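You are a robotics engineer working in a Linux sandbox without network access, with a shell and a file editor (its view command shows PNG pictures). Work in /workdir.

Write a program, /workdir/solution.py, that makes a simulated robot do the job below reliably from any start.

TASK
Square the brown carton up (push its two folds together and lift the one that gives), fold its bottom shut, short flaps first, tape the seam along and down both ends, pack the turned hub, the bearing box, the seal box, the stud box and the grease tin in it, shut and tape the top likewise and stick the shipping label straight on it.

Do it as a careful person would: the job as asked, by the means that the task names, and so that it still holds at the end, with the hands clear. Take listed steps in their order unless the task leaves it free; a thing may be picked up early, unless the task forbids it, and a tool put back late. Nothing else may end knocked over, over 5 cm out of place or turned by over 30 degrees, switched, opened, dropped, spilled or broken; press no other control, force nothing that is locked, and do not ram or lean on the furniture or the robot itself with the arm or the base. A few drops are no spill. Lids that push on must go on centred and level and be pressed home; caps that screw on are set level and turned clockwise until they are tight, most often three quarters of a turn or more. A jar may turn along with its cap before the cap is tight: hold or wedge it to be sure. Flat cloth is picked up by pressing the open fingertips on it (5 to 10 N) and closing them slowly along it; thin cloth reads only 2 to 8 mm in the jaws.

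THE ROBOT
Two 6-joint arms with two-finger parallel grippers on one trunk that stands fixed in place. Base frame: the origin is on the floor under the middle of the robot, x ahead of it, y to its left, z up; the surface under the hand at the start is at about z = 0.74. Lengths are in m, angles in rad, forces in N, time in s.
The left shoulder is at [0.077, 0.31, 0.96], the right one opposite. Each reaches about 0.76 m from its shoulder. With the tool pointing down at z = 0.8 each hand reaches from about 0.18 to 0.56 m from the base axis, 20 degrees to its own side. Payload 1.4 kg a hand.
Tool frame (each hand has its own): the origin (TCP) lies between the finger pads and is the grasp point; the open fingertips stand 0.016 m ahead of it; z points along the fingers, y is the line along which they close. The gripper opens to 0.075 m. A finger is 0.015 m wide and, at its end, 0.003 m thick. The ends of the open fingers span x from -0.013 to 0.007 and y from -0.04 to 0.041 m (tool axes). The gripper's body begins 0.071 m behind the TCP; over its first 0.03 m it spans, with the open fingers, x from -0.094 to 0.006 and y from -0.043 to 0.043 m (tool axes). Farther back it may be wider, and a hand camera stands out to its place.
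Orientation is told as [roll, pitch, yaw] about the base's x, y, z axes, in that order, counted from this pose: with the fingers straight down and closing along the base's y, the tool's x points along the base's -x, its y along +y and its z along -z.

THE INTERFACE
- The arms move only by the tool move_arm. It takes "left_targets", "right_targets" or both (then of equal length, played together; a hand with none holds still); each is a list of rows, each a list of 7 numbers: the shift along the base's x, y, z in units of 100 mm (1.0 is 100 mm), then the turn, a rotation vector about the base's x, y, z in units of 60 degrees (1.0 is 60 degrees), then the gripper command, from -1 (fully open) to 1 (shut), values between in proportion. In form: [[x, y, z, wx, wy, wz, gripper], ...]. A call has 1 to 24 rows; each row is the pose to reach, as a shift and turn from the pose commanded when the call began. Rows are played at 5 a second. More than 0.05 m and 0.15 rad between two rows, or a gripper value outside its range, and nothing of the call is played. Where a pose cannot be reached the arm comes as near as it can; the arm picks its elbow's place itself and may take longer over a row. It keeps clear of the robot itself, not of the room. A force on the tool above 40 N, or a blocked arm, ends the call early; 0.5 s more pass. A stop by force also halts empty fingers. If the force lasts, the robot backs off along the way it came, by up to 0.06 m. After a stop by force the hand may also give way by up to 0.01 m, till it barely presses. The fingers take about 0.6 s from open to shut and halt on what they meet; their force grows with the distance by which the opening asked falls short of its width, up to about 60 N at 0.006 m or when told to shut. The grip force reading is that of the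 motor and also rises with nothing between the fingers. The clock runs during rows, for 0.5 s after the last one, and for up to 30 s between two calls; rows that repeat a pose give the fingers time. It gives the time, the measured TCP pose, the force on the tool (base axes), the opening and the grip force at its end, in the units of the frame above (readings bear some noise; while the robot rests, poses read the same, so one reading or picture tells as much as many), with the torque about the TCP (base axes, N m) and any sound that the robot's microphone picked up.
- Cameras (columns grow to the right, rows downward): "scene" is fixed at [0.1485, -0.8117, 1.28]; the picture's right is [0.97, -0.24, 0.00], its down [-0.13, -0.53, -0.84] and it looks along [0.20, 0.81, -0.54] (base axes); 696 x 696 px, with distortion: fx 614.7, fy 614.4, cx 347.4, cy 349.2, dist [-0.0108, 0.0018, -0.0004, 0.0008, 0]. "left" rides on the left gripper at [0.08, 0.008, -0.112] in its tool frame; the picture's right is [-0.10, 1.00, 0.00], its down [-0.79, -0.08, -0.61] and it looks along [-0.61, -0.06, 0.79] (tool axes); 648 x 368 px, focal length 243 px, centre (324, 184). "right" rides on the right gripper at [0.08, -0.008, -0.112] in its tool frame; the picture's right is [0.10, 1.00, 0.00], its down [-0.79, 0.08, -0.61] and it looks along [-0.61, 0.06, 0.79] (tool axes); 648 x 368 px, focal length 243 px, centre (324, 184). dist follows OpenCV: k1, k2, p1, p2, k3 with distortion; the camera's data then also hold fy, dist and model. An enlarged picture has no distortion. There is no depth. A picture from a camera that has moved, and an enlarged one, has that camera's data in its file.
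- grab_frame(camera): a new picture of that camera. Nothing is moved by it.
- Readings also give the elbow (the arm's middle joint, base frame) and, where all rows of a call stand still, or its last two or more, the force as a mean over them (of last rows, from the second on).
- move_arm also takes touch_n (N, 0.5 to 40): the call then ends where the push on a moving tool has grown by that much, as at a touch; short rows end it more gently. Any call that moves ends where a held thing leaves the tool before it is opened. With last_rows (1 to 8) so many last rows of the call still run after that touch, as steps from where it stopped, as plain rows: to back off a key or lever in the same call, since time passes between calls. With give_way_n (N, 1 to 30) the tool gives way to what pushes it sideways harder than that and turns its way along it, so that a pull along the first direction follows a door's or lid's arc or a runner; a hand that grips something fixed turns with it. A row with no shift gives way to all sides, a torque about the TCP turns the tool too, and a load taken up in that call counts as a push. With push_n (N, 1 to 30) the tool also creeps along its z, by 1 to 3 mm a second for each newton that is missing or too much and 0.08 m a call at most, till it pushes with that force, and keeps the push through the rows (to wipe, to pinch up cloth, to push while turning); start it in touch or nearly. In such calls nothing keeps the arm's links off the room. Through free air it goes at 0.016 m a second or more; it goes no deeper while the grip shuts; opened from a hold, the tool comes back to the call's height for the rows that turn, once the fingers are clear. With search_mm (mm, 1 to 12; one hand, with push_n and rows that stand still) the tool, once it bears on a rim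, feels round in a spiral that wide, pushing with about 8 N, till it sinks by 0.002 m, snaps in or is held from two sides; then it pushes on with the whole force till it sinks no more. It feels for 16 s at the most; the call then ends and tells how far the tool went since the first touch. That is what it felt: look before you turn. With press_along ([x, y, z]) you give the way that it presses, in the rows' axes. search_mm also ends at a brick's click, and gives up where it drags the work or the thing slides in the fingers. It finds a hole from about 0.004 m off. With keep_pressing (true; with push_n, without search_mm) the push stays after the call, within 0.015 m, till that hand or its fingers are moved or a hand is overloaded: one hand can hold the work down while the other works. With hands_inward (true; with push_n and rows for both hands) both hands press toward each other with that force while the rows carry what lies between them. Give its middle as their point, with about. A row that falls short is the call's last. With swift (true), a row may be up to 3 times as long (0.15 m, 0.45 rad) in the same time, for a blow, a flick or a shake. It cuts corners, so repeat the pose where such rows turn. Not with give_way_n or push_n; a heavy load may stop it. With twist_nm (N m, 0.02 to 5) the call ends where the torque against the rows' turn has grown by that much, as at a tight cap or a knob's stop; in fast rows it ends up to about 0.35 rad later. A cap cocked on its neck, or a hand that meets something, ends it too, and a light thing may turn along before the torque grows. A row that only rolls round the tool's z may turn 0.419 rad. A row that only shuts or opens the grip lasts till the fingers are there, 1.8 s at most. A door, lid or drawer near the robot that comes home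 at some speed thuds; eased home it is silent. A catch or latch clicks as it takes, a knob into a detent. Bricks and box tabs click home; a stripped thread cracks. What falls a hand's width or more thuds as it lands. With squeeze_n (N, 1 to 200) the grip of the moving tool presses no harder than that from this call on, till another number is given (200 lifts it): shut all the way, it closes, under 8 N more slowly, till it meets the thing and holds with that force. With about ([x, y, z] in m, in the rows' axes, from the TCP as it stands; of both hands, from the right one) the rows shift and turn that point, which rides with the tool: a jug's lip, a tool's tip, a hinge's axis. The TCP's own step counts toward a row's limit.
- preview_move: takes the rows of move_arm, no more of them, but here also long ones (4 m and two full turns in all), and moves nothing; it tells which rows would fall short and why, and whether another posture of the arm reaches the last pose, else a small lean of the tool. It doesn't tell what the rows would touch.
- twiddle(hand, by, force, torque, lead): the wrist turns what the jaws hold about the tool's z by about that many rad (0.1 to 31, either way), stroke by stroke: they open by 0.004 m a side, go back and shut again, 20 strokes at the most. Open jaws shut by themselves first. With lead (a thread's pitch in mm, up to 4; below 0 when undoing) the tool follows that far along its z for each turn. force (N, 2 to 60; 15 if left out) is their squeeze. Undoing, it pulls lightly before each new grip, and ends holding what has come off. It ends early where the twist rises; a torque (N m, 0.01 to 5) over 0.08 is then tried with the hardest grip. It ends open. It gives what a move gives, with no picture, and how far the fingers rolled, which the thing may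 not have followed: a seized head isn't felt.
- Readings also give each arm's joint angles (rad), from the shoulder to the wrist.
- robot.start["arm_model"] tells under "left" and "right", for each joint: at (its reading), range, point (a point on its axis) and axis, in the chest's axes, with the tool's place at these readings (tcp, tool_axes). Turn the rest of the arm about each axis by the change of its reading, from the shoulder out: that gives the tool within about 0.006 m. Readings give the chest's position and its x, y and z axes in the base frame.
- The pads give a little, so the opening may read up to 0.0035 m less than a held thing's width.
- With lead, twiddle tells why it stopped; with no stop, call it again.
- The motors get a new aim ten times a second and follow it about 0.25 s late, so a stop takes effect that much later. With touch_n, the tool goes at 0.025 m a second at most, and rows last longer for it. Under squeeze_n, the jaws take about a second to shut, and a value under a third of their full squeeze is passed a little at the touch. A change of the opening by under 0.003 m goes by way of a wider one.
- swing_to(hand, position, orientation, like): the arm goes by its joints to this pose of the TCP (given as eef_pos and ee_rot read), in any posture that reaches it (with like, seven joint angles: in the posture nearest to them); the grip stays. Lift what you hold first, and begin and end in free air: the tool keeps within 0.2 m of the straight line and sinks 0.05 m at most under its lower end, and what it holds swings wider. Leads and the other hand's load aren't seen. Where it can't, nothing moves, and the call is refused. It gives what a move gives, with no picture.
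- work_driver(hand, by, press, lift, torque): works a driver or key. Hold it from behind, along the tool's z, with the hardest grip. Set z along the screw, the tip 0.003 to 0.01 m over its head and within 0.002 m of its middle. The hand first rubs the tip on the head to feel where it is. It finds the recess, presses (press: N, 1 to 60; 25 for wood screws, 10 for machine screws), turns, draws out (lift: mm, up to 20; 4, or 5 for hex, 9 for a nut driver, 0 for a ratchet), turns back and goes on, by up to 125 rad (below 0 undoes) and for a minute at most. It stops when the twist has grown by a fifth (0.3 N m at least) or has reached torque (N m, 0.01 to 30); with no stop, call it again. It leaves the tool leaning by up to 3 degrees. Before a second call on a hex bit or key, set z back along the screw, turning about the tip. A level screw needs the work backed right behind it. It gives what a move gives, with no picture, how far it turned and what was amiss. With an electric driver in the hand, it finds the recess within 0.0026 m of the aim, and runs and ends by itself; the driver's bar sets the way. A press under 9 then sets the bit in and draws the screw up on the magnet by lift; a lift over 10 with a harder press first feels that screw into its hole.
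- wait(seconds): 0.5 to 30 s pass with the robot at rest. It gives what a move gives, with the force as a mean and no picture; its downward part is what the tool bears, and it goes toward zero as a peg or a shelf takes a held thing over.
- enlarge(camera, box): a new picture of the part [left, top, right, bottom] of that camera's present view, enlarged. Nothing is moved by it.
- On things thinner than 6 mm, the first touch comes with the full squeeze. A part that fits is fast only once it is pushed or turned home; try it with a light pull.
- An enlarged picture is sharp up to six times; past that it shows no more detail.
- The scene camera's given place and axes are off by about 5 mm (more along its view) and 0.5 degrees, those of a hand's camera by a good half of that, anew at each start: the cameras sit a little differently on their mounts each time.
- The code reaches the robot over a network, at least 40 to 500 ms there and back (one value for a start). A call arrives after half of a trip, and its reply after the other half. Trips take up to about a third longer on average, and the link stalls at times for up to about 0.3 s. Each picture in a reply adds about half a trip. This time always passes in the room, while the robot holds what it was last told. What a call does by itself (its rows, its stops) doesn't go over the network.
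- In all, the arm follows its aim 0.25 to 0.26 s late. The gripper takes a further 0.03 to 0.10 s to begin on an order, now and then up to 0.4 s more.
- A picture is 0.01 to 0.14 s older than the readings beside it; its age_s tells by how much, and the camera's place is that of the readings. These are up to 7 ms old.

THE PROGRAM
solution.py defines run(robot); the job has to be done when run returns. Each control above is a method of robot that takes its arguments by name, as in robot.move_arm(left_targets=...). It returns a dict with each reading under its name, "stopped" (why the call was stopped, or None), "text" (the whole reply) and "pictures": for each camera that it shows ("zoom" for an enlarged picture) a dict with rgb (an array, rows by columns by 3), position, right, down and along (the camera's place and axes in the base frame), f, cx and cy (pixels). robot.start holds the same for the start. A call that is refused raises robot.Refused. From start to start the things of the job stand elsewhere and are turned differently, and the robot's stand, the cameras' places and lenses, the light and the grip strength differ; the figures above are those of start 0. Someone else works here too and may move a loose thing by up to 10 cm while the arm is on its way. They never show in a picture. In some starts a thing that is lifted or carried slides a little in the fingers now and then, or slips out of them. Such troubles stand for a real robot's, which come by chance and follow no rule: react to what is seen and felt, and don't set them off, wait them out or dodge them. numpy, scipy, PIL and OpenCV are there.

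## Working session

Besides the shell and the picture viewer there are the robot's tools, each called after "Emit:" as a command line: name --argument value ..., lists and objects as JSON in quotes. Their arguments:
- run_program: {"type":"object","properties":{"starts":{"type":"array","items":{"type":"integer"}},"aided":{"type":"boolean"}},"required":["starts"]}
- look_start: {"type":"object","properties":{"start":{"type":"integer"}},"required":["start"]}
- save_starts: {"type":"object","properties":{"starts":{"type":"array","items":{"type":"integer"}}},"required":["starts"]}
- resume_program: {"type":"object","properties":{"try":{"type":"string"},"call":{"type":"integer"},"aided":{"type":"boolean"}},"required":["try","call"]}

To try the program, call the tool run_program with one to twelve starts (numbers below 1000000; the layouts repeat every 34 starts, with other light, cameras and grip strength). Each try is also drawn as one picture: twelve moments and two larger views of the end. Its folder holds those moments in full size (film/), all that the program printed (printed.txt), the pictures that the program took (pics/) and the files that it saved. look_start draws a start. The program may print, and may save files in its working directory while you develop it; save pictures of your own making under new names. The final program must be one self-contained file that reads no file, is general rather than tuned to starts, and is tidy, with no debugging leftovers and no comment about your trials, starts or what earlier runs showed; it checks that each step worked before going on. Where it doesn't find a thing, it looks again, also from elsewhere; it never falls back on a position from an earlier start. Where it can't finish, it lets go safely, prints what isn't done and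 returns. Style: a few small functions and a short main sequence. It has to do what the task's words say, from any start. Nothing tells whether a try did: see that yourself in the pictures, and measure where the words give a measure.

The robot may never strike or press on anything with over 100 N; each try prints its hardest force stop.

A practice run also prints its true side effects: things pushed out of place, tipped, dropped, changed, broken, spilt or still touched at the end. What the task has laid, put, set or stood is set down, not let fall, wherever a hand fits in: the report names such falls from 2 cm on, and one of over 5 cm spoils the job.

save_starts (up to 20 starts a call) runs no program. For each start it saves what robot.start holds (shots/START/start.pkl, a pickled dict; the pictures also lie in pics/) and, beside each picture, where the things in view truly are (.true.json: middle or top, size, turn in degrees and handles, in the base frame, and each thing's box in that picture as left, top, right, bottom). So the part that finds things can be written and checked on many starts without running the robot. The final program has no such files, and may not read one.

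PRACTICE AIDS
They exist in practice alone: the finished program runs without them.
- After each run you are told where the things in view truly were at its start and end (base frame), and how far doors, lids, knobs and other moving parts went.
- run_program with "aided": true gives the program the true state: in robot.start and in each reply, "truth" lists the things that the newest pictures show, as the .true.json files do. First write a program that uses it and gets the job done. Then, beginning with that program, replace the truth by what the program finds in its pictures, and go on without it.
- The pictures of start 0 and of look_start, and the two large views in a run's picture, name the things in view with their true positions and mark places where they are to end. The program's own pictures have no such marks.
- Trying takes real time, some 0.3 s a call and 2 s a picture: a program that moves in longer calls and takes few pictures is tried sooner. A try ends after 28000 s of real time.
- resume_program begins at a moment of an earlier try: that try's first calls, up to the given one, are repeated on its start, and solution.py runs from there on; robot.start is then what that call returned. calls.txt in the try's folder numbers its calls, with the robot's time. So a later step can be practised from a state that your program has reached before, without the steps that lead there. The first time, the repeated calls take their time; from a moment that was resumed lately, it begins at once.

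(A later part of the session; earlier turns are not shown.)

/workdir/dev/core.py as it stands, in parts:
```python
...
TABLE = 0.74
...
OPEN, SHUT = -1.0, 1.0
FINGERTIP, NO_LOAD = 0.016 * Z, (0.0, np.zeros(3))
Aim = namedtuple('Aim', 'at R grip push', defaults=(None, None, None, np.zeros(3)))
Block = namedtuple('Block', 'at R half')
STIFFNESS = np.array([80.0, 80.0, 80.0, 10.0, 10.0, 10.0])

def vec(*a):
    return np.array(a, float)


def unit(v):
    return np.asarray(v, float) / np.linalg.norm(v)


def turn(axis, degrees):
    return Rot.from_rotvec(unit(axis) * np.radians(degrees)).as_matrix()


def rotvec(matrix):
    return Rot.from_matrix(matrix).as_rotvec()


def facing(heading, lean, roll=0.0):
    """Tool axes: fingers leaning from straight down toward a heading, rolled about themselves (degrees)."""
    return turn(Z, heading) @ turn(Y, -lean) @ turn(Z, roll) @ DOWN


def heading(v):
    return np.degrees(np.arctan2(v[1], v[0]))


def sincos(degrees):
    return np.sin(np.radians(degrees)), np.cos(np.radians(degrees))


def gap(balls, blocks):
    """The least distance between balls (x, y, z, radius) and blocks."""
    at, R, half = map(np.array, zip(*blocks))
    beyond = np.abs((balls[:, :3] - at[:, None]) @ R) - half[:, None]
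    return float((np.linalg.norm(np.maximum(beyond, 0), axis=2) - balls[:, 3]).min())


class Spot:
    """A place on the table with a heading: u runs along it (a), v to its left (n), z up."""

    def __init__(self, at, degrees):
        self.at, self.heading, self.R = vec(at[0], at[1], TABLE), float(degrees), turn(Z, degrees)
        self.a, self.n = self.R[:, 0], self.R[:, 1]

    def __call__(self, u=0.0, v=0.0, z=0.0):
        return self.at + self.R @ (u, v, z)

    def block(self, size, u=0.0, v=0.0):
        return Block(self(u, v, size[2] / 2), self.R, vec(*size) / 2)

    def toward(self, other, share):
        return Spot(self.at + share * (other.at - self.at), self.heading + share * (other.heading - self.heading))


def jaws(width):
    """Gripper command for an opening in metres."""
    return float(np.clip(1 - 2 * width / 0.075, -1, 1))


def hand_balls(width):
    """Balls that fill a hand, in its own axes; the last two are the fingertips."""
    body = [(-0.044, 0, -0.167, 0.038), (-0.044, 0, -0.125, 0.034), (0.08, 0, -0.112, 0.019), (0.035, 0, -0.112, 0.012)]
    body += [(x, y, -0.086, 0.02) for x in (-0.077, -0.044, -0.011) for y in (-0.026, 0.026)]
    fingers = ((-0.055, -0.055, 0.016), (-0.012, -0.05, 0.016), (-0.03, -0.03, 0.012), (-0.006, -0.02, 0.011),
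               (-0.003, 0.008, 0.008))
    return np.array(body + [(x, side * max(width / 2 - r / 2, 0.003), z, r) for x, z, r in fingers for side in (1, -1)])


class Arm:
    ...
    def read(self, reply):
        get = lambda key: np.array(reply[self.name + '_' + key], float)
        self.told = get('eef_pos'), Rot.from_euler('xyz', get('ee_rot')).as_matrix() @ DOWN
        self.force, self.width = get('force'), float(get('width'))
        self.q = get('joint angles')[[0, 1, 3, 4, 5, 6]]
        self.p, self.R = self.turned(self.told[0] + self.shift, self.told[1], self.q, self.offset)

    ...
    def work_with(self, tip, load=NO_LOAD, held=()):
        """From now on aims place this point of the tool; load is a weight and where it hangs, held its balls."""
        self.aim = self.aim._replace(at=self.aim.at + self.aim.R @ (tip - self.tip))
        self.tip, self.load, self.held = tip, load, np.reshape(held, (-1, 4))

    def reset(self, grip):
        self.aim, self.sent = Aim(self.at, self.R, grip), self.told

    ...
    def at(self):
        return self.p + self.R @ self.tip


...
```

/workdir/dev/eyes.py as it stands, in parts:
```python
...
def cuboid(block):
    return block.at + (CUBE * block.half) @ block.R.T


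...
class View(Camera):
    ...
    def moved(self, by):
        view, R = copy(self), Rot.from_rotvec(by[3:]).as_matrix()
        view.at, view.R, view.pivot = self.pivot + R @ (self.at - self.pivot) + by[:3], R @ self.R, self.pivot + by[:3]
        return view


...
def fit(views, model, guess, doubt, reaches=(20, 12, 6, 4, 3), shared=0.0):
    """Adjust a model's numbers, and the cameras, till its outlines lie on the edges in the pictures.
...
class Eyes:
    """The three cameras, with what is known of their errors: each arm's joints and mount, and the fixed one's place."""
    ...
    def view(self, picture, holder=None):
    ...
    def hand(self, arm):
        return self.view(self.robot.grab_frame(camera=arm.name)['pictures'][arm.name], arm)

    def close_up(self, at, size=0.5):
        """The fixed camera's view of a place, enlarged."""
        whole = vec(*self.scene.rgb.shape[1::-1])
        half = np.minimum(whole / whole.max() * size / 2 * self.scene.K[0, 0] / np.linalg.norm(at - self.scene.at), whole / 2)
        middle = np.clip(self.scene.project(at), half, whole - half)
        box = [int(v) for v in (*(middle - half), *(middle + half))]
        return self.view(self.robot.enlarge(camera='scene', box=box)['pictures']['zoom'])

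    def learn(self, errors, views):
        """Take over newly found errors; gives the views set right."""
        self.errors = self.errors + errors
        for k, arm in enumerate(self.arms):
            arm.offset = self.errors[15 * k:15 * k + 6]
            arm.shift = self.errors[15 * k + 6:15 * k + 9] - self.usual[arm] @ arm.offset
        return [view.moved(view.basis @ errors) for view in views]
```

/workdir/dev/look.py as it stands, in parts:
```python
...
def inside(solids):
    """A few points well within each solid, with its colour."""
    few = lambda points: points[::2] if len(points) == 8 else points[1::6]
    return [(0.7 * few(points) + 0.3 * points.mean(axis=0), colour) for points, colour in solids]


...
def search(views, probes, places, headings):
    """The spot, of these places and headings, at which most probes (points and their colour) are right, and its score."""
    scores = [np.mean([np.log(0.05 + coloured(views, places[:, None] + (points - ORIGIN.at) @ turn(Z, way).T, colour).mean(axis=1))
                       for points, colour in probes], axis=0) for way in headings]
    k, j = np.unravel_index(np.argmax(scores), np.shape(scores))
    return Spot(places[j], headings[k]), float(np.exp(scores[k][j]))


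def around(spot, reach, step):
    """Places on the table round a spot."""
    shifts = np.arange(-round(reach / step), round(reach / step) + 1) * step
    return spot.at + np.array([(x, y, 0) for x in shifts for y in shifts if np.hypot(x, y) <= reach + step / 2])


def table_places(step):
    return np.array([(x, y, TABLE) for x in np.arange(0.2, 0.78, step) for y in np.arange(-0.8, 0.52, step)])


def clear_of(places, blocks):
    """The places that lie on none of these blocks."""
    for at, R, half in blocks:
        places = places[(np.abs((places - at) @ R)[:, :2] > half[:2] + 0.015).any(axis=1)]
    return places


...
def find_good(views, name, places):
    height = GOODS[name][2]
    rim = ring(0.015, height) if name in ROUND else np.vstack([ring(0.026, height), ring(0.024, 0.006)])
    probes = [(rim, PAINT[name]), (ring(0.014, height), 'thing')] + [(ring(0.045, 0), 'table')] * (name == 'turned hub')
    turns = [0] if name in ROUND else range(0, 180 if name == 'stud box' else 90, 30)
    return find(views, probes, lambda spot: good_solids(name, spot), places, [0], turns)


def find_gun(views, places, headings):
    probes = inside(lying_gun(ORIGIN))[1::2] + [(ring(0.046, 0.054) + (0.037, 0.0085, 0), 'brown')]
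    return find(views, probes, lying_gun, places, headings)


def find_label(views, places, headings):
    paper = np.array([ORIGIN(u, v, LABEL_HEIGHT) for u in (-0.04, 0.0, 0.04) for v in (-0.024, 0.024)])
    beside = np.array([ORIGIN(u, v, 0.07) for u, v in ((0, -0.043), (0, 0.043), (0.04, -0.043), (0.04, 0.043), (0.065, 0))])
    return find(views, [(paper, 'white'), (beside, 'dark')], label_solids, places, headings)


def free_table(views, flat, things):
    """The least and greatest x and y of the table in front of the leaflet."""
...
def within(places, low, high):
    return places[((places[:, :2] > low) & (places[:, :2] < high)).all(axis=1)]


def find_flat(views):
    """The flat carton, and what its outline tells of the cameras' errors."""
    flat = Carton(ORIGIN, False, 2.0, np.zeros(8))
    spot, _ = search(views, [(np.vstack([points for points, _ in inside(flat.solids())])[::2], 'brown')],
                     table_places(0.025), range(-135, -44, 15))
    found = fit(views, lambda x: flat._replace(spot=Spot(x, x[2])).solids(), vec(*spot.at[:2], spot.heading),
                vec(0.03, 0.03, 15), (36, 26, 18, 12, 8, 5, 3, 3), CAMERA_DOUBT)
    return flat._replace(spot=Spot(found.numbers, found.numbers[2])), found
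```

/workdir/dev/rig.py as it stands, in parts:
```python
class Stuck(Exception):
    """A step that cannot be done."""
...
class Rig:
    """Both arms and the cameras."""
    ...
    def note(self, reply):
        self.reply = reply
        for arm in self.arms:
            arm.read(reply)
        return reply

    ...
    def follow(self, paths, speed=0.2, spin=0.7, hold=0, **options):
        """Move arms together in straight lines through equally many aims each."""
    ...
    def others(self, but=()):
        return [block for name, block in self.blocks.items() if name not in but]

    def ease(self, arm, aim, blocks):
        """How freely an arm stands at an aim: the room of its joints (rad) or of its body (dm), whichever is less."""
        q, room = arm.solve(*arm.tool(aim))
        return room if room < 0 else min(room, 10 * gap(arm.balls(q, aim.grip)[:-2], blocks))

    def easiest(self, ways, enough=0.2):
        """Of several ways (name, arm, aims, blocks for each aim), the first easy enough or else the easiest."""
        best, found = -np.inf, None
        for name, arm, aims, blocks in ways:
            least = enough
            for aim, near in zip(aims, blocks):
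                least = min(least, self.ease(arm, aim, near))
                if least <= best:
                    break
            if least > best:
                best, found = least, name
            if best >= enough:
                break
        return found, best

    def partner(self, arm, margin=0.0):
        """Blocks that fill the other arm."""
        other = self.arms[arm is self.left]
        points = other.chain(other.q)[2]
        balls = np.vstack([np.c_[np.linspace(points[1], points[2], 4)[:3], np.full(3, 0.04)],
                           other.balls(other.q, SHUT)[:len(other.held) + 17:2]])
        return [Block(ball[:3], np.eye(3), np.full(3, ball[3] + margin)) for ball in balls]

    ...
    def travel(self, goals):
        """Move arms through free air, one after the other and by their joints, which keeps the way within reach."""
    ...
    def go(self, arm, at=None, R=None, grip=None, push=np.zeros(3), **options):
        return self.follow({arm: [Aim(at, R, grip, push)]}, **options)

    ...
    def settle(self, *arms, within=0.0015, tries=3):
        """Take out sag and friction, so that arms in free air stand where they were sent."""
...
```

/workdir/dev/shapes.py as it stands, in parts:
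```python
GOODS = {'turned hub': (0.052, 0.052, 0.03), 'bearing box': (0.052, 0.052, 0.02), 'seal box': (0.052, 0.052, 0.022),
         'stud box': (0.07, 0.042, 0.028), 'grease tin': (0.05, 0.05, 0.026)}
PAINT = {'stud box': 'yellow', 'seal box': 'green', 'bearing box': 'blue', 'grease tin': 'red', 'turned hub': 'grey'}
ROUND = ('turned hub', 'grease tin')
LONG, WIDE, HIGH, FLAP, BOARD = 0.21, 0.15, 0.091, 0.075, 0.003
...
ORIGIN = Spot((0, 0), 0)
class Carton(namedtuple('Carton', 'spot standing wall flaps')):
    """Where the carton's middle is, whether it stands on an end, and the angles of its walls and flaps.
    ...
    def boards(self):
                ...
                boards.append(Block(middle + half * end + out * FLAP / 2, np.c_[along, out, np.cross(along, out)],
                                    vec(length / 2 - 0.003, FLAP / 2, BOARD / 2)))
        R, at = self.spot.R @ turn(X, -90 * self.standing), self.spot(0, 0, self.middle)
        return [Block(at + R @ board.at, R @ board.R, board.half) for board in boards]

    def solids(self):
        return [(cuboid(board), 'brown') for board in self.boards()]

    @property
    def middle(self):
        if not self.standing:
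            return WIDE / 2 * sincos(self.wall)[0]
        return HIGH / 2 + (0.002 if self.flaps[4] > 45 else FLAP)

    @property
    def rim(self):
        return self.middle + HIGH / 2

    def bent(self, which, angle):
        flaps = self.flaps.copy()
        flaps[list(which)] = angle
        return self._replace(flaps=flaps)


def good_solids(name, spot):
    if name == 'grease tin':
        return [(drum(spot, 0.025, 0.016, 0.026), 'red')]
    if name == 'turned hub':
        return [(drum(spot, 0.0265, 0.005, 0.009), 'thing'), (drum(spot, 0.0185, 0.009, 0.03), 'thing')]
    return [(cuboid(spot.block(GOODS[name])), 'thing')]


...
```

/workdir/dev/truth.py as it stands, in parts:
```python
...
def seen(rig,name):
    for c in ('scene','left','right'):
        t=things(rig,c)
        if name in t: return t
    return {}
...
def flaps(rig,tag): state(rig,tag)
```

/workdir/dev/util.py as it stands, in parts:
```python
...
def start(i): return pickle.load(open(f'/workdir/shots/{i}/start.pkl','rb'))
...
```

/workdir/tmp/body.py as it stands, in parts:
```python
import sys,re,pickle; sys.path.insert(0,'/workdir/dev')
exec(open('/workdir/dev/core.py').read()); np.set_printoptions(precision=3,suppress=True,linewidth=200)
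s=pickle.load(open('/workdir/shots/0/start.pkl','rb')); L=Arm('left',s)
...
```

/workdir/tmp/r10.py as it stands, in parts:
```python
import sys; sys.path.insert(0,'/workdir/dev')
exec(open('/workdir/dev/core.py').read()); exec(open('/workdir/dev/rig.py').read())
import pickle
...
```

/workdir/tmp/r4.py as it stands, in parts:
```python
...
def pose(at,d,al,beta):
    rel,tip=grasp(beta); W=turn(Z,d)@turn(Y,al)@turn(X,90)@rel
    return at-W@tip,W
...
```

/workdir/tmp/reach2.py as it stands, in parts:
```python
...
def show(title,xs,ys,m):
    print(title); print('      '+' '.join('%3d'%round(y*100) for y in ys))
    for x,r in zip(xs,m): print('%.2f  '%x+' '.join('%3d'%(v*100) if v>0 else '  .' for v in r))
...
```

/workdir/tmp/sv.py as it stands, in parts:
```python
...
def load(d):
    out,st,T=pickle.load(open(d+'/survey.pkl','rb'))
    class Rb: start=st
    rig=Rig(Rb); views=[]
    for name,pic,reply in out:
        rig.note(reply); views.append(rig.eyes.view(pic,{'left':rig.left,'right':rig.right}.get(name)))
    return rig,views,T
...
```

View /workdir/tmp/a.png

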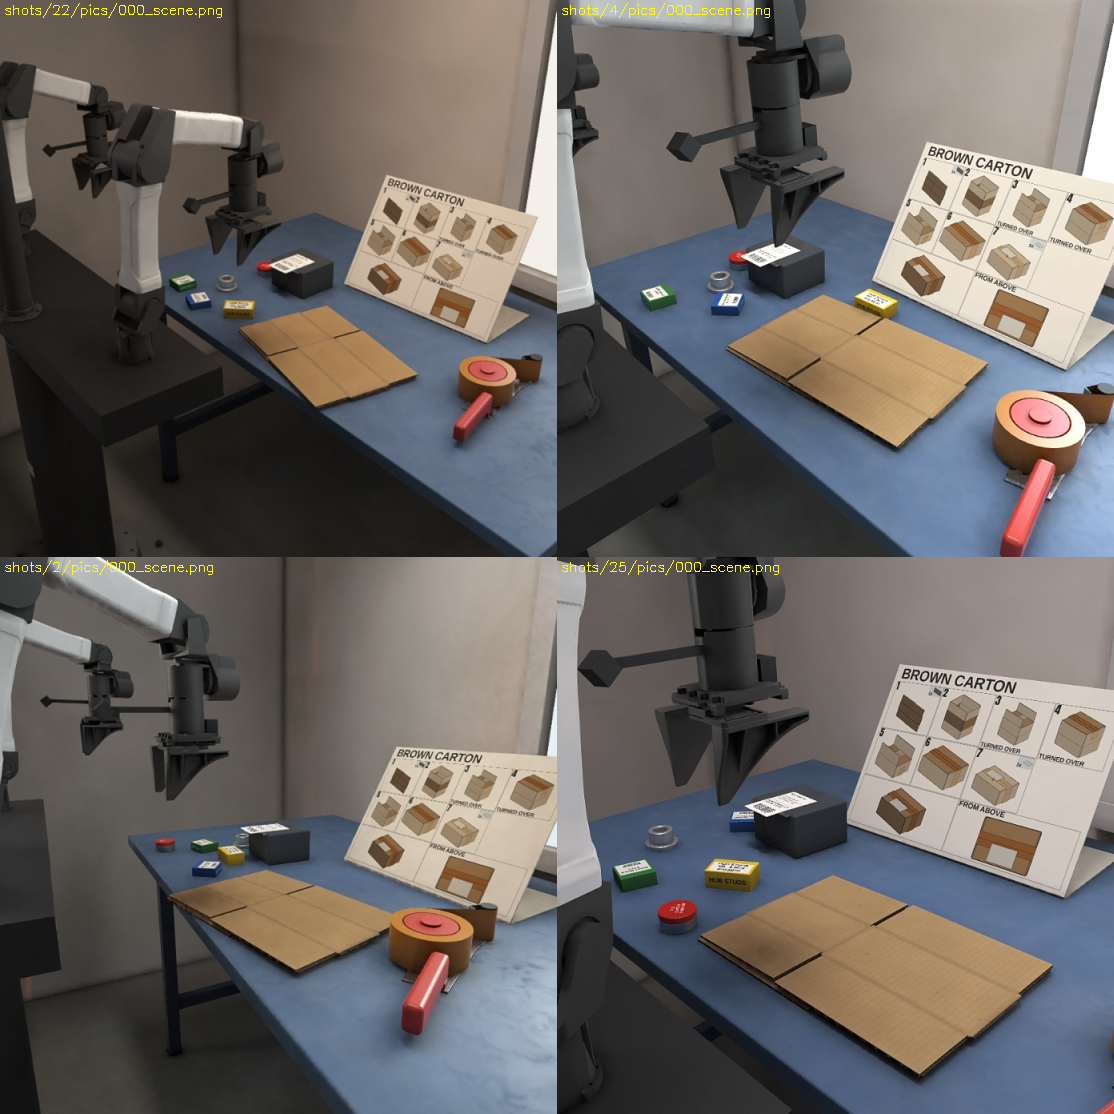

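```bash
cd /workdir && mkdir -p old ckpt && cp -r dev old/dev_1720 && python3 - <<'E'
import re
p='dev/core.py'; s=open(p).read()
s=s.replace('''    fingers = ((-0.055, -0.055, 0.016), (-0.012, -0.05, 0.016), (-0.03, -0.03, 0.012), (-0.006, -0.02, 0.011),
               (-0.003, 0.008, 0.008))
    return np.array(body + [(x, side * max(width / 2 - r / 2, 0.003), z, r) for x, z, r in fingers for side in (1, -1)])''',
'''    fingers = ((-0.06, 0.01, -0.06, 0.015), (-0.012, 0.01, -0.055, 0.016), (-0.03, 0.005, -0.03, 0.011),
               (-0.005, 0.003, -0.02, 0.011), (-0.003, -0.003, 0.009, 0.007))
    return np.array(body + [(x, side * (width / 2 + out), z, r) for x, out, z, r in fingers for side in (1, -1)])''')
s=s.replace('''class Spot:''','''def clearance(blocks, others):
    """The least distance between two sets of blocks."""
    dots = lambda some: np.pad(np.vstack([at + (GRID * half) @ R.T for at, R, half in some]), ((0, 0), (0, 1)))
    return min(gap(dots(blocks), others), gap(dots(others), blocks))


def best_of(choices, ease, enough):
    """The first choice that is easy enough, or else the easiest; and its ease."""
    best, found = -np.inf, None
    for choice in choices:
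        least = enough
        for value in ease(choice):
            least = min(least, value)
            if least <= best:
                break
        if least > best:
            best, found = least, choice
        if best >= enough:
            break
    return found, best


class Spot:''')
s=s.replace('''STIFFNESS =''','''GRID = np.mgrid[-1:1:7j, -1:1:5j, -1:1:3j].reshape(3, -1).T
STIFFNESS =''')
s=s.replace('''    def toward(self, other, share):''','''    def moved(self, u=0.0, v=0.0, degrees=0.0):
        return Spot(self(u, v), self.heading + degrees)

    def off(self, other):
        """How far apart two spots are, counting a turn by what it does 0.1 m from the middle."""
        return np.linalg.norm(self.at - other.at) + 0.1 * np.linalg.norm(self.a - other.a)

    def toward(self, other, share):''')
open(p,'w').write(s)

p='dev/rig.py'; s=open(p).read()
a=s.index('    def easiest('); b=s.index('    def partner(')
s=s[:a]+'''    def easiest(self, arm, styles, aims, blocks, enough):
        """Of several styles, each of which gives some aims, the first easy enough or else the easiest; and its ease."""
        return best_of(styles, lambda style: (self.ease(arm, aim, blocks) for aim in aims(style)), enough)

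'''+s[b:]
open(p,'w').write(s)

p='dev/shapes.py'; s=open(p).read()
s=s.replace('''    def bent(self, which, angle):''','''    @property
    def base(self):
        """The spot of the wall on which it lies."""
        return self.spot.moved(-WIDE / 2 * sincos(self.wall)[1])

    def opened(self, wall):
        return self._replace(spot=self.base.moved(WIDE / 2 * sincos(wall)[1]), wall=wall)

    def hull(self):
        corners = (np.vstack([cuboid(board) for board in self.boards()]) - self.spot.at) @ self.spot.R
        low, high = corners.min(axis=0), corners.max(axis=0)
        return Block(self.spot(*(low + high) / 2), self.spot.R, (high - low) / 2)

    def bent(self, which, angle):''')
s=s.replace('''def good_solids(''','''def flat_carton(base):
    return Carton(base, False, 90, np.zeros(8)).opened(2.0)


def good_solids(''')
open(p,'w').write(s)

p='dev/eyes.py'; s=open(p).read()
s=s.replace('''    def close_up(self, at, size=0.5):''','''    def fixed(self):
        return self.view(self.robot.grab_frame(camera='scene')['pictures']['scene'])

    def close_up(self, at, size=0.5):''')
open(p,'w').write(s)

p='dev/look.py'; s=open(p).read()
s=s.replace("flat = Carton(ORIGIN, False, 2.0, np.zeros(8))\n","flat = flat_carton(ORIGIN)._replace(spot=ORIGIN)\n")
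s+='''

def fit_carton(views, carton):
    """The carton adjusted to the pictures, and the share of its outline that they show."""
    made = lambda x: carton._replace(spot=Spot(x, x[2]), wall=max(x[3], 0.5), flaps=np.r_[x[4:], carton.flaps[4:]])
    found = fit(views, lambda x: made(x).solids(), vec(*carton.spot.at[:2], carton.spot.heading, carton.wall, *carton.flaps[:4]),
                vec(0.02, 0.02, 10, 10, *[20 if carton.standing else 2] * 4), (24, 16, 10, 6, 4, 3))
    return made(found.numbers), found.quality


def find_carton(views, guesses):
    """The guess that fits best; if none does, the carton is sought farther afield. None if it is not seen."""
    carton, quality = max((fit_carton(views, guess) for guess in guesses), key=lambda found: found[1])
    log('carton q %.2f' % quality)  # DEV
    if quality < 0.6:
        points = np.vstack([points for points, _ in inside(carton._replace(spot=ORIGIN).solids())])[::2]
        spot = search(views, [(points, 'brown')], around(guesses[0].spot, 0.13, 0.015),
                      guesses[0].spot.heading + np.arange(-30, 31, 10))[0]
        carton, quality = max([(carton, quality)] + [fit_carton(views, guess._replace(spot=spot)) for guess in guesses],
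                              key=lambda found: found[1])
        log('carton sought q %.2f' % quality)  # DEV
    return carton if quality > 0.45 else None
'''
open(p,'w').write(s)
E
cat > dev/see.py <<'E'


LOOKOUTS = (((0.30, 0.22, 0.99, -5, 0, 0), (0.28, -0.52, 0.98, -15, 0, 0)),
            ((0.42, 0.16, 0.95, -65, 15, 0), (0.38, -0.42, 0.95, 60, 15, 0)),
            ((0.33, 0.02, 0.95, -35, 15, 35), (0.32, -0.30, 0.93, 0, 25, -30)),
            ((0.30, 0.30, 1.00, 0, 10, 0), (0.32, -0.06, 0.97, 25, 5, -10)))


def look_round(rig, up=0.0):
    """Views of the whole table from several sides; a hand that holds something stays where it is."""
    views = []
    for poses in LOOKOUTS:
        free = {arm: Aim(vec(*pose[:3]) + up * Z, facing(*pose[3:]), OPEN) for arm, pose in zip(rig.arms, poses) if not len(arm.held)}
        rig.travel(free)
        views += [rig.eyes.hand(arm) for arm in free]
    return views + [rig.eyes.fixed()]


def seek(rig, what, finder, at, arms):
    """What a finder makes of the views from here, or else of views from all round."""
    found = finder([rig.eyes.close_up(at)] + [rig.eyes.hand(arm) for arm in arms])
    for up in (0.06, 0.1):
        if found is None:
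            found = finder(look_round(rig, up))
    if found is None:
        raise Stuck(f'the {what} is not to be seen')
    return found


def note_carton(rig, carton):
    rig.carton, rig.blocks['carton'] = carton, carton.hull()
    check_carton(rig)  # DEV
    return carton


def see_carton(rig, *guesses):
    guesses = guesses or (rig.carton,)
    middle = guesses[0].spot(0, 0, guesses[0].middle)
    return note_carton(rig, seek(rig, 'carton', lambda views: find_carton(views, guesses), middle, rig.arms))


def note_gun(rig, gun):
    rig.gun = gun
    rig.blocks.update(roll=gun.block((0.17, 0.125, 0.06), 0.068), handle=gun.block((0.14, 0.024, 0.046), -0.085, -0.017))
    check_spot(rig, 'red tape gun', gun)  # DEV
    return gun


def see_gun(rig, guess):
    finder = lambda views: find_gun(views, around(guess, 0.13, 0.015), guess.heading + np.arange(-45, 46, 15))
    return note_gun(rig, seek(rig, 'tape gun', finder, guess.at, [rig.right]))


def note_label(rig, label):
    rig.label = label
    rig.blocks.update(feeder=label.block((0.115, 0.118, 0.076), 0.036), label=Block(label(-0.035, 0, 0.073), label.R, vec(0.017, 0.033, 0.006)))
    check_spot(rig, 'shipping label', label.moved(degrees=-90))  # DEV
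    return label


def note_good(rig, name, spot):
    rig.goods[name], rig.blocks[name] = spot, spot.block(GOODS[name])
    check_spot(rig, name, spot)  # DEV
    return spot


def open_places(rig, places, but=()):
    """Those of the places that lie on the free table and on no known thing."""
    return clear_of(within(places, rig.low + 0.015, rig.high - 0.015), rig.others(('table', 'label', *but)))


def see_good(rig, name, guess, arm):
    def finder(views):
        places = around(guess, 0.13, 0.008) if len(views) < 4 else table_places(0.012)
        return find_good(views, name, open_places(rig, places, [name]))
    return note_good(rig, name, seek(rig, name, finder, guess.at, [arm]))


def take_stock(rig, views):
    """Set the cameras and arms right by the flat carton's outline and find all things; tells whether all were found."""
    carton, found = find_flat(views)
    log('flat q %.2f' % found.quality)  # DEV
    if found.quality < 0.55:
        return False
    views = rig.eyes.learn(found.errors, views)
    rig.note(rig.reply)
    for arm in rig.arms:
        arm.reset(OPEN)
    gun = find_gun(views, table_places(0.02), range(-180, 180, 20))
    label = find_label(views, table_places(0.015), range(-45, 46, 15))
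    if gun is None or label is None:
        return False
    note_carton(rig, carton), note_gun(rig, gun), note_label(rig, label)
    rig.low, rig.high = free_table(views, carton.spot, [carton.hull(), label.block((0.15, 0.12, 0.07), 0.02)])
    rig.blocks['table'] = Block(vec(rig.low[0] + 0.4, 0, TABLE - 0.1), np.eye(3), vec(0.4, 1, 0.1))
    rig.blocks['leaflet'] = Block(vec(rig.high[0] + 0.11, 0, TABLE + 0.14), np.eye(3), vec(0.1, 1, 0.14))
    log('table', rig.low, rig.high)  # DEV
    for name in PAINT:
        spot = find_good(views, name, open_places(rig, table_places(0.012), [name]))
        if spot is None:
            return False
        note_good(rig, name, spot)
    return True


def survey(rig):
    rig.goods = {}
    first = [rig.eyes.view(rig.robot.start['pictures'][name], arm) for name, arm in (('scene', None), ('left', rig.left), ('right', rig.right))]
    if not (take_stock(rig, first + look_round(rig)) or any(take_stock(rig, look_round(rig, up)) for up in (0.0, 0.04))):
        raise Stuck('not all things of the job are to be seen')
    rig.gun_home = rig.gun
E
cat > dev/dbg.py <<'E'


# ---- development only ----
import os, time, json, pickle, glob
np.set_printoptions(precision=3, suppress=True, linewidth=200)
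_log = open('trace.txt', 'a')
TRUTH, SEEN = {}, []
def log(*a):
    print(*a, file=_log, flush=True)
def _trace(self, arm, reply):
    extra = [k + ':' + str(reply[k])[:80] for k in reply if not k.startswith(('left_', 'right_', 'chest')) and k not in ('truth', 'pictures', 'text', 'time', 'stopped') and 'joints allow' not in k and 'stop' not in k]
    f = lambda v, k=1: ','.join('%d' % round(x * k) for x in v)
    log(arm.name[0].upper(), 't%.0f' % reply['time'], 'at', f(arm.at, 1000), 'e', f(arm.at - arm.aim.at, 1000),
        'd', f(np.degrees(rotvec(arm.R @ arm.aim.R.T))), 'F', f(arm.force), 'w%.1f' % (1000 * arm.width), 'c%d/%d' % (1000 * np.linalg.norm(arm.sent[0] - arm.p), np.degrees(np.linalg.norm(rotvec(arm.sent[1] @ arm.R.T)))), reply['stopped'] or '', *extra)
Rig.trace = _trace
def last_pic():
    return os.path.basename(max(glob.glob('pics/*.png') or ['-']))[:-4]
def start_no():
    return int(os.getcwd().rsplit('start', 1)[1].split('_')[0])
def wrap(d, p): return (d + p / 2) % p - p / 2
class Spy:
    def __init__(self, robot): self.r, self.start, self.Refused, self.t = robot, robot.start, robot.Refused, robot.start['time']
    def __getattr__(self, name):
        def call(**k):
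            r = getattr(self.r, name)(**k); self.t = r.get('time', self.t)
            if name in ('move_arm',): TRUTH.clear()
            for t in r.get('truth') or []: TRUTH[t['name'].replace('brown carton ', '')] = t
            return r
        return call
_view = Eyes.view
def _view2(self, picture, holder=None):
    with open('views.pkl', 'ab') as f:
        pickle.dump((last_pic(), {k: v for k, v in picture.items() if k != 'rgb'}, holder and holder.name, {k: v for k, v in RIG.reply.items() if k.startswith(('left_', 'right_', 'time'))}, self.errors, [a.held for a in self.arms], getattr(RIG, 'carton', None) and (RIG.carton.spot.at, RIG.carton.spot.heading, *RIG.carton[1:]), dict(TRUTH)), f)
    return _view(self, picture, holder)
Eyes.view = _view2
def nows():
    return ' '.join('%s=%d' % (''.join(w[0] for w in k.split()), round(v['now'])) for k, v in sorted(TRUTH.items()) if 'now' in v and abs(v['now']) > 2 and k not in ('back wall', 'right wall'))
def check_carton(rig):
    c, t = rig.carton, TRUTH.get('brown carton'); e = ''
    if t:
        sn, co = sincos(c.wall)
        front = c.base(0, 0) if not c.standing else c.spot(-.075 * co, -.0735 * sn) if c.flaps[4] < 45 else c.spot(0, .0735)
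        e = 'err %d,%d,%.0f' % (*((front - t['centre']) @ c.spot.R * 1000)[:2].round(), wrap(c.spot.heading - t['yaw'], 180)) + (' tilt %s' % t.get('tilt') if abs(wrap(t.get('tilt', 0), 90)) > 2 else '')
    log('##', last_pic()[:3], '%.3f,%.3f,%.0f w%.0f' % (*c.spot.at[:2], c.spot.heading, c.wall), c.flaps[:4].round().astype(int), e, nows())
def check_spot(rig, name, s):
    t = TRUTH.get(name)
    log('#', name[:8], '%.3f,%.3f,%.0f' % (*s.at[:2], s.heading), 'err %d,%d,%.0f' % (*((s.at - t['centre']) * 1000)[:2].round(), wrap(s.heading - t['yaw'], 1 if name in ROUND else 90)) if t else '')
def shot(rig, tag, p, size=.45):
    rig.eyes.close_up(p, size); log('shot', last_pic()[:3], tag, nows())
def freeze(v):
    return ('Spot', v.at, v.heading) if isinstance(v, Spot) else (type(v).__name__, *map(freeze, v)) if isinstance(v, (Carton, Block, Aim)) else {k: freeze(x) for k, x in v.items()} if isinstance(v, dict) else ('v', v)
def thaw(v):
    return {k: thaw(x) for k, x in v.items()} if isinstance(v, dict) else v[1] if v[0] == 'v' else Spot(*v[1:]) if v[0] == 'Spot' else globals()[v[0]](*map(thaw, v[1:]))
def checkpoint(rig, k, name):
    rig.note(rig.robot.wait(seconds=0.5))
    state = {n: freeze(v) for n, v in vars(rig).items() if n not in ('robot', 'left', 'right', 'arms', 'reply', 'eyes')}
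    pickle.dump((name, state, rig.eyes.errors, [{n: freeze(v) for n, v in vars(a).items()} for a in rig.arms], rig.start0), open('/workdir/ckpt/%d_%.2f.pkl' % (start_no(), rig.robot.t), 'wb'))
    log('=====', name, 't=%.2f' % rig.robot.t, 'cpu %.0f' % time.process_time(), time.strftime('%T'))
def resumed(robot):
    global RIG
    s = robot.start
    if s['time'] < 1:
        RIG = Rig(Spy(robot)); RIG.start0 = {k: v for k, v in s.items() if k != 'truth'}
        pickle.dump(RIG.start0, open('start.pkl', 'wb'))
        return RIG, None
    f = min(glob.glob('/workdir/ckpt/%d_*.pkl' % start_no()), key=lambda f: abs(float(f.split('_')[-1][:-4]) - s['time']))
    name, state, errors, arms, start0 = pickle.load(open(f, 'rb')); log('resume', f, name, s['time'])
    spy = Spy(robot); spy.start = start0; pickle.dump(start0, open('start.pkl', 'wb'))
    RIG = rig = Rig(spy); rig.eyes.learn(errors, [])
    for n, v in state.items(): setattr(rig, n, thaw(v))
    for a, d in zip(rig.arms, arms): vars(a).update({n: thaw(v) for n, v in d.items()})
    rig.note(s)
    return rig, name
def run_steps(robot, steps):
    rig, name = resumed(robot)
    names = [n for n, _ in steps]
    for k, (n, step) in list(enumerate(steps))[names.index(name) if name else 0:]:
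        if k and n != name: checkpoint(rig, k, n)
        step(rig)
    checkpoint(rig, 99, 'end')
E
cat > mk.sh <<'E'
#!/bin/bash
# usage: mk.sh part...   (concatenates dev parts into solution.py)
cd /workdir/dev; cat core.py eyes.py rig.py shapes.py look.py see.py dbg.py "$@" > ../solution.py; python3 -m py_compile ../solution.py && python3 -m pyflakes ../solution.py 2>/dev/null | grep undefined; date
E
grep -c . runs/045_start59/calls.txt; head -5 runs/045_start59/calls.txt; ls runs/047_start*/ -d; ls runs/045_start59/pics | head
```

```text
212
1 0.1 s grab_frame
2 0.5 s grab_frame
3 0.8 s grab_frame
4 1.1 s grab_frame
5 3.7 s move_arm
runs/047_start34/
runs/047_start35/
runs/047_start36/
runs/047_start38/
runs/047_start40/
runs/047_start44/
runs/047_start47/
runs/047_start50/
runs/047_start53/
runs/047_start56/
runs/047_start62/
runs/047_start65/
184_right.json
184_right.png
185_scene.json
185_scene.png
186_scene.json
186_scene.png
187_scene.json
187_scene.png
199_zoom.json
199_zoom.png
```

```bash
cd /workdir && cat > dev/box.py <<'E'


class Upset(Stuck):
    """A step that went amiss and may be tried again."""


def park(rig, *arms):
    rig.travel({arm: Aim(arm.shoulder + (0.3, 0.2 * arm.shoulder[1], 0.06), facing(0, 20), OPEN) for arm in arms})


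def arrive(rig, goals):
    """Bring the hands near the carton and make sure that it still stands where it stood."""
    before = rig.carton.spot
    rig.travel(goals)
    if see_carton(rig).spot.off(before) > 0.025:
        raise Upset('the carton has been moved')
    return rig.carton


def until(rig, task, done, step, tries=5):
    """Repeat a step till it has done its work."""
    for _ in range(tries):
        if done():
            return
        try:
            step()
        except Upset as trouble:
            log('note', task, trouble)  # DEV
    if not done():
        raise Stuck(f'could not {task}')


def drag_flat(rig, goal):
    """Slide the flat carton under two fingertips."""
    L, R = rig.arms
    flat, holds = rig.carton.base, {L: (-0.06, facing(-50, 35)), R: (0.17, facing(15, 25))}
    pull = lambda u: 2.5 * (goal(u) - flat(u)) / max(np.linalg.norm(goal(u) - flat(u)), 0.02)
    aims = lambda spot, z, press=0, drag=0: {
        arm: Aim(spot(u, 0, z), faced, SHUT, drag * pull(u) - press * Z) for arm, (u, faced) in holds.items()}
    both = lambda steps, **how: rig.follow({arm: [step[arm] for step in steps] for arm in holds}, **how)
    flat = arrive(rig, aims(flat, 0.06)).base
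    both([aims(flat, 0.03)])
    rig.settle(L, R)
    both([aims(flat, 0.013), aims(flat, 0.013, 6)], speed=0.06, hold=1)
    both([aims(flat.toward(goal, s), 0.013, 6, 1) for s in np.linspace(0, 1, 6)], speed=0.07, hold=1)
    both([aims(goal, 0.013, 6), aims(goal, 0.016), aims(goal, 0.07)], speed=0.1)
    see_carton(rig, flat_carton(goal), flat_carton(flat))


def opening_hands(rig, flat, gaping):
    """How the left hand is to pin the lip and the right one to lift the fold, and how easy that is."""
    L, R = rig.arms
    near = rig.others(('table', 'carton'))
    pins = [(lean, off) for off in (15, 25, 35, 45, 55) for lean in ((38, 34, 30, 42) if gaping else (28, 24, 33))]
    pin = lambda style: facing(flat.heading + 90 - style[1], style[0], -90)
    hook = lambda lean: facing(flat.heading + 175, lean, -90)
    style, left = rig.easiest(L, pins, lambda s: [Aim(flat(0.018, v, z), pin(s), SHUT) for v, z in ((-0.132, 0.03), (-0.1, 0))], near, 0.06)
    lean, right = rig.easiest(R, (38, 33, 28, 23), lambda s: [Aim(flat(u, -0.03, z), hook(s), jaws(0.04)) for u, z in ((0.3, 0), (0, 0.09))], near, 0.15)
    return pin(style), hook(lean), min(left, right)


def swing_open(rig):
    """Pin the lower flap with the left hand; the right pushes the right fold in and lifts it.

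    Of a flat carton only a narrow lip can be pinned, so it is opened a little. Once it gapes, it is opened fully."""
    L, R = rig.arms
    flat, wall = rig.carton.base, rig.carton.wall
    gaping = wall > 6
    arc = lambda angle, r: hinge + r * (sincos(angle)[0] * Z + sincos(angle)[1] * flat.a)
    pin, hook, ease = opening_hands(rig, flat, gaping)
    log('hook', np.degrees(np.arccos(-hook[2, 2])).round(), 'pin', np.degrees(np.arccos(-pin[2, 2])).round(), heading(pin[:, 2]).round(), round(ease, 2))  # DEV
    R.work_with(FINGERTIP - 0.02 * Y)
    hinge = flat(0.105, -0.03)
    flat = arrive(rig, {L: Aim(flat(0.018, -0.132, 0.06), pin, SHUT), R: Aim(arc(max(wall - 25, 0), 0.175) + 0.07 * Z, hook, jaws(0.04))}).base
    lip, hinge, n = flat(0.018, -0.132), flat(0.105, -0.03), flat.n
    fold = arc(max(wall - 25, 0), 0.175)
    rig.follow({L: [Aim(lip + 0.02 * Z)], R: [Aim(fold + 0.02 * Z)]}, speed=0.1)
    rig.settle(L, R)
    if gaping:
        lip[2], hinge[2] = rig.floors
        rig.follow({L: [Aim(lip + 0.012 * Z), Aim(lip + 0.028 * n + 0.01 * Z)], R: [Aim(arc(max(wall - 25, 2), 0.175))] * 2}, speed=0.05)
        rig.settle(L, within=0.002)
        hold = lip + 0.03 * n + 0.002 * Z
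        rig.go(L, hold, push=-14 * Z, speed=0.03, spin=0.15, hold=1)
    else:
        rig.follow({L: [Aim(lip, push=-2 * Z)], R: [Aim(fold, push=-2 * Z)]}, speed=0.03, hold=1)
        lip[2], hinge[2] = rig.floors = L.at[2], R.at[2]
        rig.follow({L: [Aim(lip + 0.02 * Z), Aim(lip + 0.005 * Z)], R: [Aim(arc(0, 0.175) + 0.025 * Z)] * 2}, speed=0.04)
        rig.settle(L, within=0.001)
        hold = lip + 0.028 * n + 0.002 * Z
        rig.follow({L: [Aim(lip + 0.016 * n + 0.005 * Z), Aim(lip + 0.028 * n, push=n - 3 * Z), Aim(hold, push=n - 13 * Z)]},
                   speed=0.03, spin=0.15, hold=1)
    log('lip height', 1000 * (L.at[2] - lip[2]), rig.floors)  # DEV
    flat = see_carton(rig).base
    hinge = flat(0.105, -0.03, hinge[2] - TABLE)
    inward = unit((L.at - arc(0, 0.15)) * (1, 1, 0))
    if gaping:
        steps = [(max(wall - 25, 2), 0.165, 0)] + [(angle, 0.139, 2) for angle in np.arange(max(wall - 10, 4), 66, 5)]
        steps += [(angle, 0.135, 3) for angle in range(70, 141, 10)]
        rig.follow({L: [Aim(hold, push=-14 * Z - 0.7 * push * inward) for _, _, push in steps],
                    R: [Aim(arc(angle, r), push=push * inward) for angle, r, push in steps]}, speed=0.06, hold=1)
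        shot(rig, 'max', flat(0, 0, .05))  # DEV
        rig.robot.wait(seconds=5)
        back = [arc(angle, 0.135) for angle in range(130, 69, -10)] + [arc(60, 0.15), arc(60, 0.17), arc(60, 0.2)]
    else:
        rig.follow({R: [Aim(arc(0, 0.17) + 0.02 * Z), Aim(arc(0, 0.17), push=-Z),
                        Aim(arc(0, 0.143), push=3 * inward - Z)]}, speed=0.04, hold=1)
        hinge = R.at - 0.148 * flat.a
        rig.follow({R: [Aim(arc(angle, 0.145), push=2.5 * inward) for angle in range(5, 31, 5)]}, speed=0.03, hold=5)
        shot(rig, 'gape', flat(0, 0, .05))  # DEV
        back = [arc(15, 0.148), arc(8, 0.165), arc(15, 0.18)]
    rig.follow({R: [Aim(at) for at in back], L: [Aim(hold, push=-13 * Z)] * len(back)}, speed=0.08)
    rig.follow({L: [Aim(L.at + 0.006 * Z - 0.003 * n), Aim(lip + 0.02 * Z), Aim(lip + 0.06 * Z)]}, speed=0.08)
    R.work_with(FINGERTIP)
    see_carton(rig, *map(rig.carton.opened, (75, 45, 15) if gaping else (12, 2)))


def square(rig, station):
    def step():
        if rig.carton.wall < 6 and rig.carton.base.off(station) > 0.02:
            drag_flat(rig, station)
        else:
            swing_open(rig)
    until(rig, 'square the carton up', lambda: rig.carton.wall > 62, step, 9)


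class Carry:
    """A way to clamp the carton's end walls, lift it, roll it about its length and set it down as the goal shows.

    The left hand's two fingertips turn the carton; the right hand's tip is the pivot."""

    def __init__(self, rig, carton, goal, roll=0, lift=0.012):
        self.carton, self.goal, self.roll, self.lift = carton, goal, roll, lift
        marks = [(0, 0.035), (1, 0.035)] + [(share, 0) for share in np.linspace(0, 1, 7)]
        middle, spin = (carton.spot.heading + goal.spot.heading) / 2 + 180, roll / 2 if abs(roll) > 90 else roll
        spins = sorted(range(-120, 121, 10), key=lambda value: abs(value - spin))
        styles = ([(0, lean, spin) for spin in spins for lean in (65, 75, 55, 88)],
                  [(middle - off, lean, spin) for off in (0, 15, 30, 45, 60) for lean in (60, 50, 70) for spin in (0, -45, 45, -90, 90)])
        near = [rig.others(['carton']) + [Block(spot(0, 0, z), spot.R, vec(0.098, 0.14, 0.14))]
                for spot, _, z in (self.place(share) for share, _ in marks)]
        self.styles, self.ease = {}, np.inf
        for arm, choices in zip(rig.arms, styles):
            eases = lambda style: (rig.ease(arm, self.aim(arm, style, *mark), blocks) for mark, blocks in zip(marks, near))
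            self.styles[arm], ease = best_of(choices, eases, 0.15)
            self.ease = min(self.ease, ease)

    def place(self, share):
        done = np.clip(1.5 * share - 0.25, 0, 1)
        sine, cosine = sincos(abs(self.roll) * done)
        height = self.carton.middle * max(cosine, 0) + (self.goal.middle * sine if abs(self.roll) == 90 else WIDE / 2 * sine + self.goal.middle * max(-cosine, 0))
        return self.carton.spot.toward(self.goal.spot, done), self.roll * done, height + self.lift * min(1, 6 * share, 6 - 6 * share)

    def aim(self, arm, style, share, away=0.0, press=0.0):
        spot, turned, z = self.place(share)
        if arm.name == 'left':
            faced = turn(spot.a, style[2] - turned) @ facing(spot.heading, style[1])
            return Aim(spot(-LONG / 2 - away, 0, z), faced, jaws(0.06), press * spot.a)
        return Aim(spot(LONG / 2 + away, 0, z), facing(*style), SHUT, -press * spot.a)


def carry(rig, goal, roll=0, lift=0.012, force=4.5):
    way = Carry(rig, rig.carton, goal, roll, lift)
    log('carry', list(way.styles.values()), '%.2f' % way.ease)  # DEV
    both = lambda steps, **how: rig.follow({arm: [way.aim(arm, style, *s) for s in steps] for arm, style in way.styles.items()}, **how)
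    way.carton = arrive(rig, {arm: way.aim(arm, style, 0, 0.035) for arm, style in way.styles.items()})
    both([(0, 0.02)])
    rig.settle(*rig.arms)
    both([(0, 0.002), (0, 0, force)], speed=0.04, hold=1)
    both([(share, 0, force) for share in np.linspace(0, 1, 19)[1:]], speed=0.1, spin=0.5, hold=1)
    shot(rig, 'down', goal.spot(0, 0, .1))  # DEV
    both([(1, 0.002), (1, 0.035)], speed=0.05)
    see_carton(rig, goal, way.carton)


def bring(rig, station):
    """Have the standing carton at a station, its walls square."""
    there = lambda: rig.carton.spot.off(station) < 0.03 and abs(rig.carton.wall - 90) < 7
    until(rig, 'move the carton', there, lambda: carry(rig, rig.carton._replace(spot=station, wall=90)), 3)


def flap_tip(hinge, out, angle, lever):
    """A point on a flap that is folded inward by an angle."""
    sine, cosine = sincos(angle)
    return hinge + lever * (cosine * Z - sine * out)


def flap_push(out, angle, stiffness):
    """The force that a flap takes at this angle, near its edge."""
    sine, cosine = sincos(angle)
    return -stiffness * (angle >= 0) * min(2.5 + 0.058 * angle, 7) * (cosine * out + sine * Z)


def short_aim(carton, arm, style, angle, stiffness=0.85, lever=0.06):
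    out = carton.spot.a * (-1 if arm.name == 'left' else 1)
    faced = facing(heading(-out) + style[0], np.interp(angle, (0, 70), (style[1], 30)), style[2])
    return Aim(flap_tip(carton.spot(0, 0.008, carton.rim) + 0.107 * out, out, angle, lever), faced, SHUT, flap_push(out, angle, stiffness))


def short_styles(rig, carton):
    near = rig.others(['carton']) + [carton.spot.block((LONG - 0.01, WIDE - 0.01, carton.rim - 0.05))]
    return {arm: rig.easiest(arm, [(off, lean, roll) for off in offs for lean in (55, 45, 35) for roll in (0, -20, 20)],
                             lambda style: [short_aim(carton, arm, style, angle) for angle in (-25, 30, 70, 140)], near, 0.06)
            for arm, offs in zip(rig.arms, ((0, 10, 20), (0, -10, -20, -30, -40)))}


def fold_short(rig, upto=140):
    """Fold both short flaps at once, so that the pushes cancel, and too far, as they spring back."""
    styles = short_styles(rig, rig.carton)
    log('fold', list(styles.values()))  # DEV
    aims = lambda *pose: {arm: short_aim(rig.carton, arm, style, *pose) for arm, (style, _) in styles.items()}
    both = lambda steps, **how: rig.follow({arm: [aims(*step)[arm] for step in steps] for arm in rig.arms}, **how)
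    first = min(rig.carton.flaps[1], rig.carton.flaps[3], 0)
    arrive(rig, aims(first - 15, 0, 0.11))
    both([(first - 25,)], speed=0.12)
    rig.settle(*rig.arms)
    both([(angle,) for angle in (*np.arange(first, 55, 15), *np.linspace(60, upto, 5))], speed=0.06, spin=0.3, hold=1)
    rig.robot.wait(seconds=6)
    shot(rig, 'max', rig.carton.spot(0, 0, .1))  # DEV
    both([(angle, 0) for angle in np.linspace(upto - 20, 30, 4)] + [(15, 0, 0.1)], speed=0.1)
    see_carton(rig, *(rig.carton.bent((1, 3), angle) for angle in (88, 60, 20)))


def long_aim(hinge, out, style, angle, lever=0.06):
    aside = np.interp(angle, (50, 90), (0, 0.025)) * np.cross(Z, out)
    faced = facing(heading(-out) + style[0], np.interp(angle, (0, 70), (style[1], 42)), style[2])
    return Aim(flap_tip(hinge, out, angle, lever) + aside, faced, SHUT)


def long_styles(rig, carton):
    near = rig.others(['carton']) + [carton.spot.block((LONG - 0.01, WIDE - 0.01, carton.middle))]
    aims = lambda side: lambda style: [long_aim(carton.spot(0, 0.08 * side, carton.rim), side * carton.spot.n, style, angle) for angle in (-25, 30, 90)]
    styles = [(off, lean, roll) for off in (45, 55, 65, 35) for lean in (55, 45, 65) for roll in (0, -20, 20)]
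    return {arm: rig.easiest(arm, styles, aims(side), near, 0.06) for arm, side in zip(rig.arms, (1, -1))}


def fold_long(rig):
    """Crease the far flap while the right hand backs the carton, then the near one while the left holds it down."""
    L, R = rig.arms
    styles, box = long_styles(rig, rig.carton), rig.carton.spot
    log('fold', list(styles.values()))  # DEV
    n, outs = box.n, {L: box.n, R: -box.n}
    hinges_of = lambda carton: {arm: carton.spot(0, 0, carton.rim + 0.003) + 0.08 * out for arm, out in outs.items()}
    aim = lambda arm, *pose: long_aim(hinges[arm], outs[arm], styles[arm][0], *pose)
    backing = lambda *pose: aim(R, *pose)._replace(R=facing(box.heading + 110, 55))

    def fold(worker, helper, hold, give):
        out, angle, force, start = outs[worker], 0.0, 5.5, hinges[worker] - (helper.at @ n) * n
        for _ in range(9):
            sine, cosine = sincos(angle)
            hinge = lambda: start + (helper.at @ n) * n - give * (0.3 + 0.7 * cosine) * out
            hinges[worker] = hinge()
            rig.follow({worker: [aim(worker, min(angle + 22, 90), 0.064)._replace(push=-force * (cosine * out + sine * Z))],
                        helper: [hold._replace(push=hold.push + force * cosine * out)]}, speed=0.06, hold=1)
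            reach = worker.at - hinge()
            before, angle = angle, max(np.degrees(np.arctan2(-reach @ out, reach[2])), 0)
            log('note %.0f %.0f r%.3f' % (angle, force, np.hypot(reach @ out, reach[2])))  # DEV
            if angle > 80:
                return
            force = min(force + (2 if angle < before + 10 else 0.5), 12)

    hinges = hinges_of(rig.carton)
    hinges = hinges_of(arrive(rig, {L: aim(L, -15, 0.11), R: backing(-50, 0.05)}))
    rig.follow({L: [aim(L, -25)], R: [backing(-45, 0.035)]}, speed=0.12)
    rig.settle(L, R)
    rig.follow({L: [aim(L, 0)._replace(push=-2 * n)], R: [backing(0, 0.025)._replace(push=2 * n)]}, speed=0.05, hold=1)
    hinges[L] = hinges[L] + ((R.at - R.aim.at) @ n) * n
    fold(L, R, Aim(R.aim.at), 0.014)
    hinges[R] = hinges[L] - 0.16 * n
    pin = aim(L, 90, 0.057)._replace(push=-14 * Z)
    rig.follow({L: [pin] * 2, R: [backing(-40, 0.045), aim(R, -15)]}, speed=0.08)
    fold(R, L, pin, 0.006)
    rig.robot.wait(seconds=4)
    shot(rig, 'folded', box(0, 0, .15), .35)  # DEV
    rig.follow({arm: [aim(arm, *pose) for pose in ((75,), (50,), (20, 0.1))] for arm in rig.arms}, speed=0.1)
    see_carton(rig, *(rig.carton.bent((0, 2), angles) for angles in ((50, 50), (10, 50), (10, 10))))
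E
cat > dev/e1.py <<'E'


def plan(rig):
    edge=rig.low[0]
    rig.S0=Spot((max(edge+.145,.41),rig.carton.base.at[1]),-90)
    rig.S1=Spot((max(edge+.13,.41),-.17),-85); rig.S2=Spot((max(edge+.12,.40),-.2),-50)
def run(robot):
    run_steps(robot,[('survey',lambda r:(survey(r),plan(r))),('square',lambda r:square(r,r.S0)),
      ('stand',lambda r:(carry(r,r.carton._replace(spot=r.S1,standing=True,wall=90),90,.025),bring(r,r.S1))),
      ('short',lambda r:fold_short(r)),('toS2',lambda r:bring(r,r.S2)),('long',fold_long)])
E
cat > sum.sh <<'E'
#!/bin/bash
# sum.sh starts...: compact trace of the last run of each start
cd /workdir; for s in "$@"; do d=$(ls -d runs/*start$s | tail -1); echo "--- $d"; grep -E "${G:-^(#|=|carry|fold|gun|lip|hook|note|shot|carton s|flat q|table|plan)|reach|heard|force|blocked|left the}" $d/trace.txt | grep -vE "${V:-^$}" | sed -E 's/hand out of reach, approached as far as the arm can://; s/np.float64//g' | cut -c1-${W:-150} | tail -${T:-200}; tail -${P:-3} $d/printed.txt | cut -c1-200; done
E
./mk.sh box.py e1.py
```

```text
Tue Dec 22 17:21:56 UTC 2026
```

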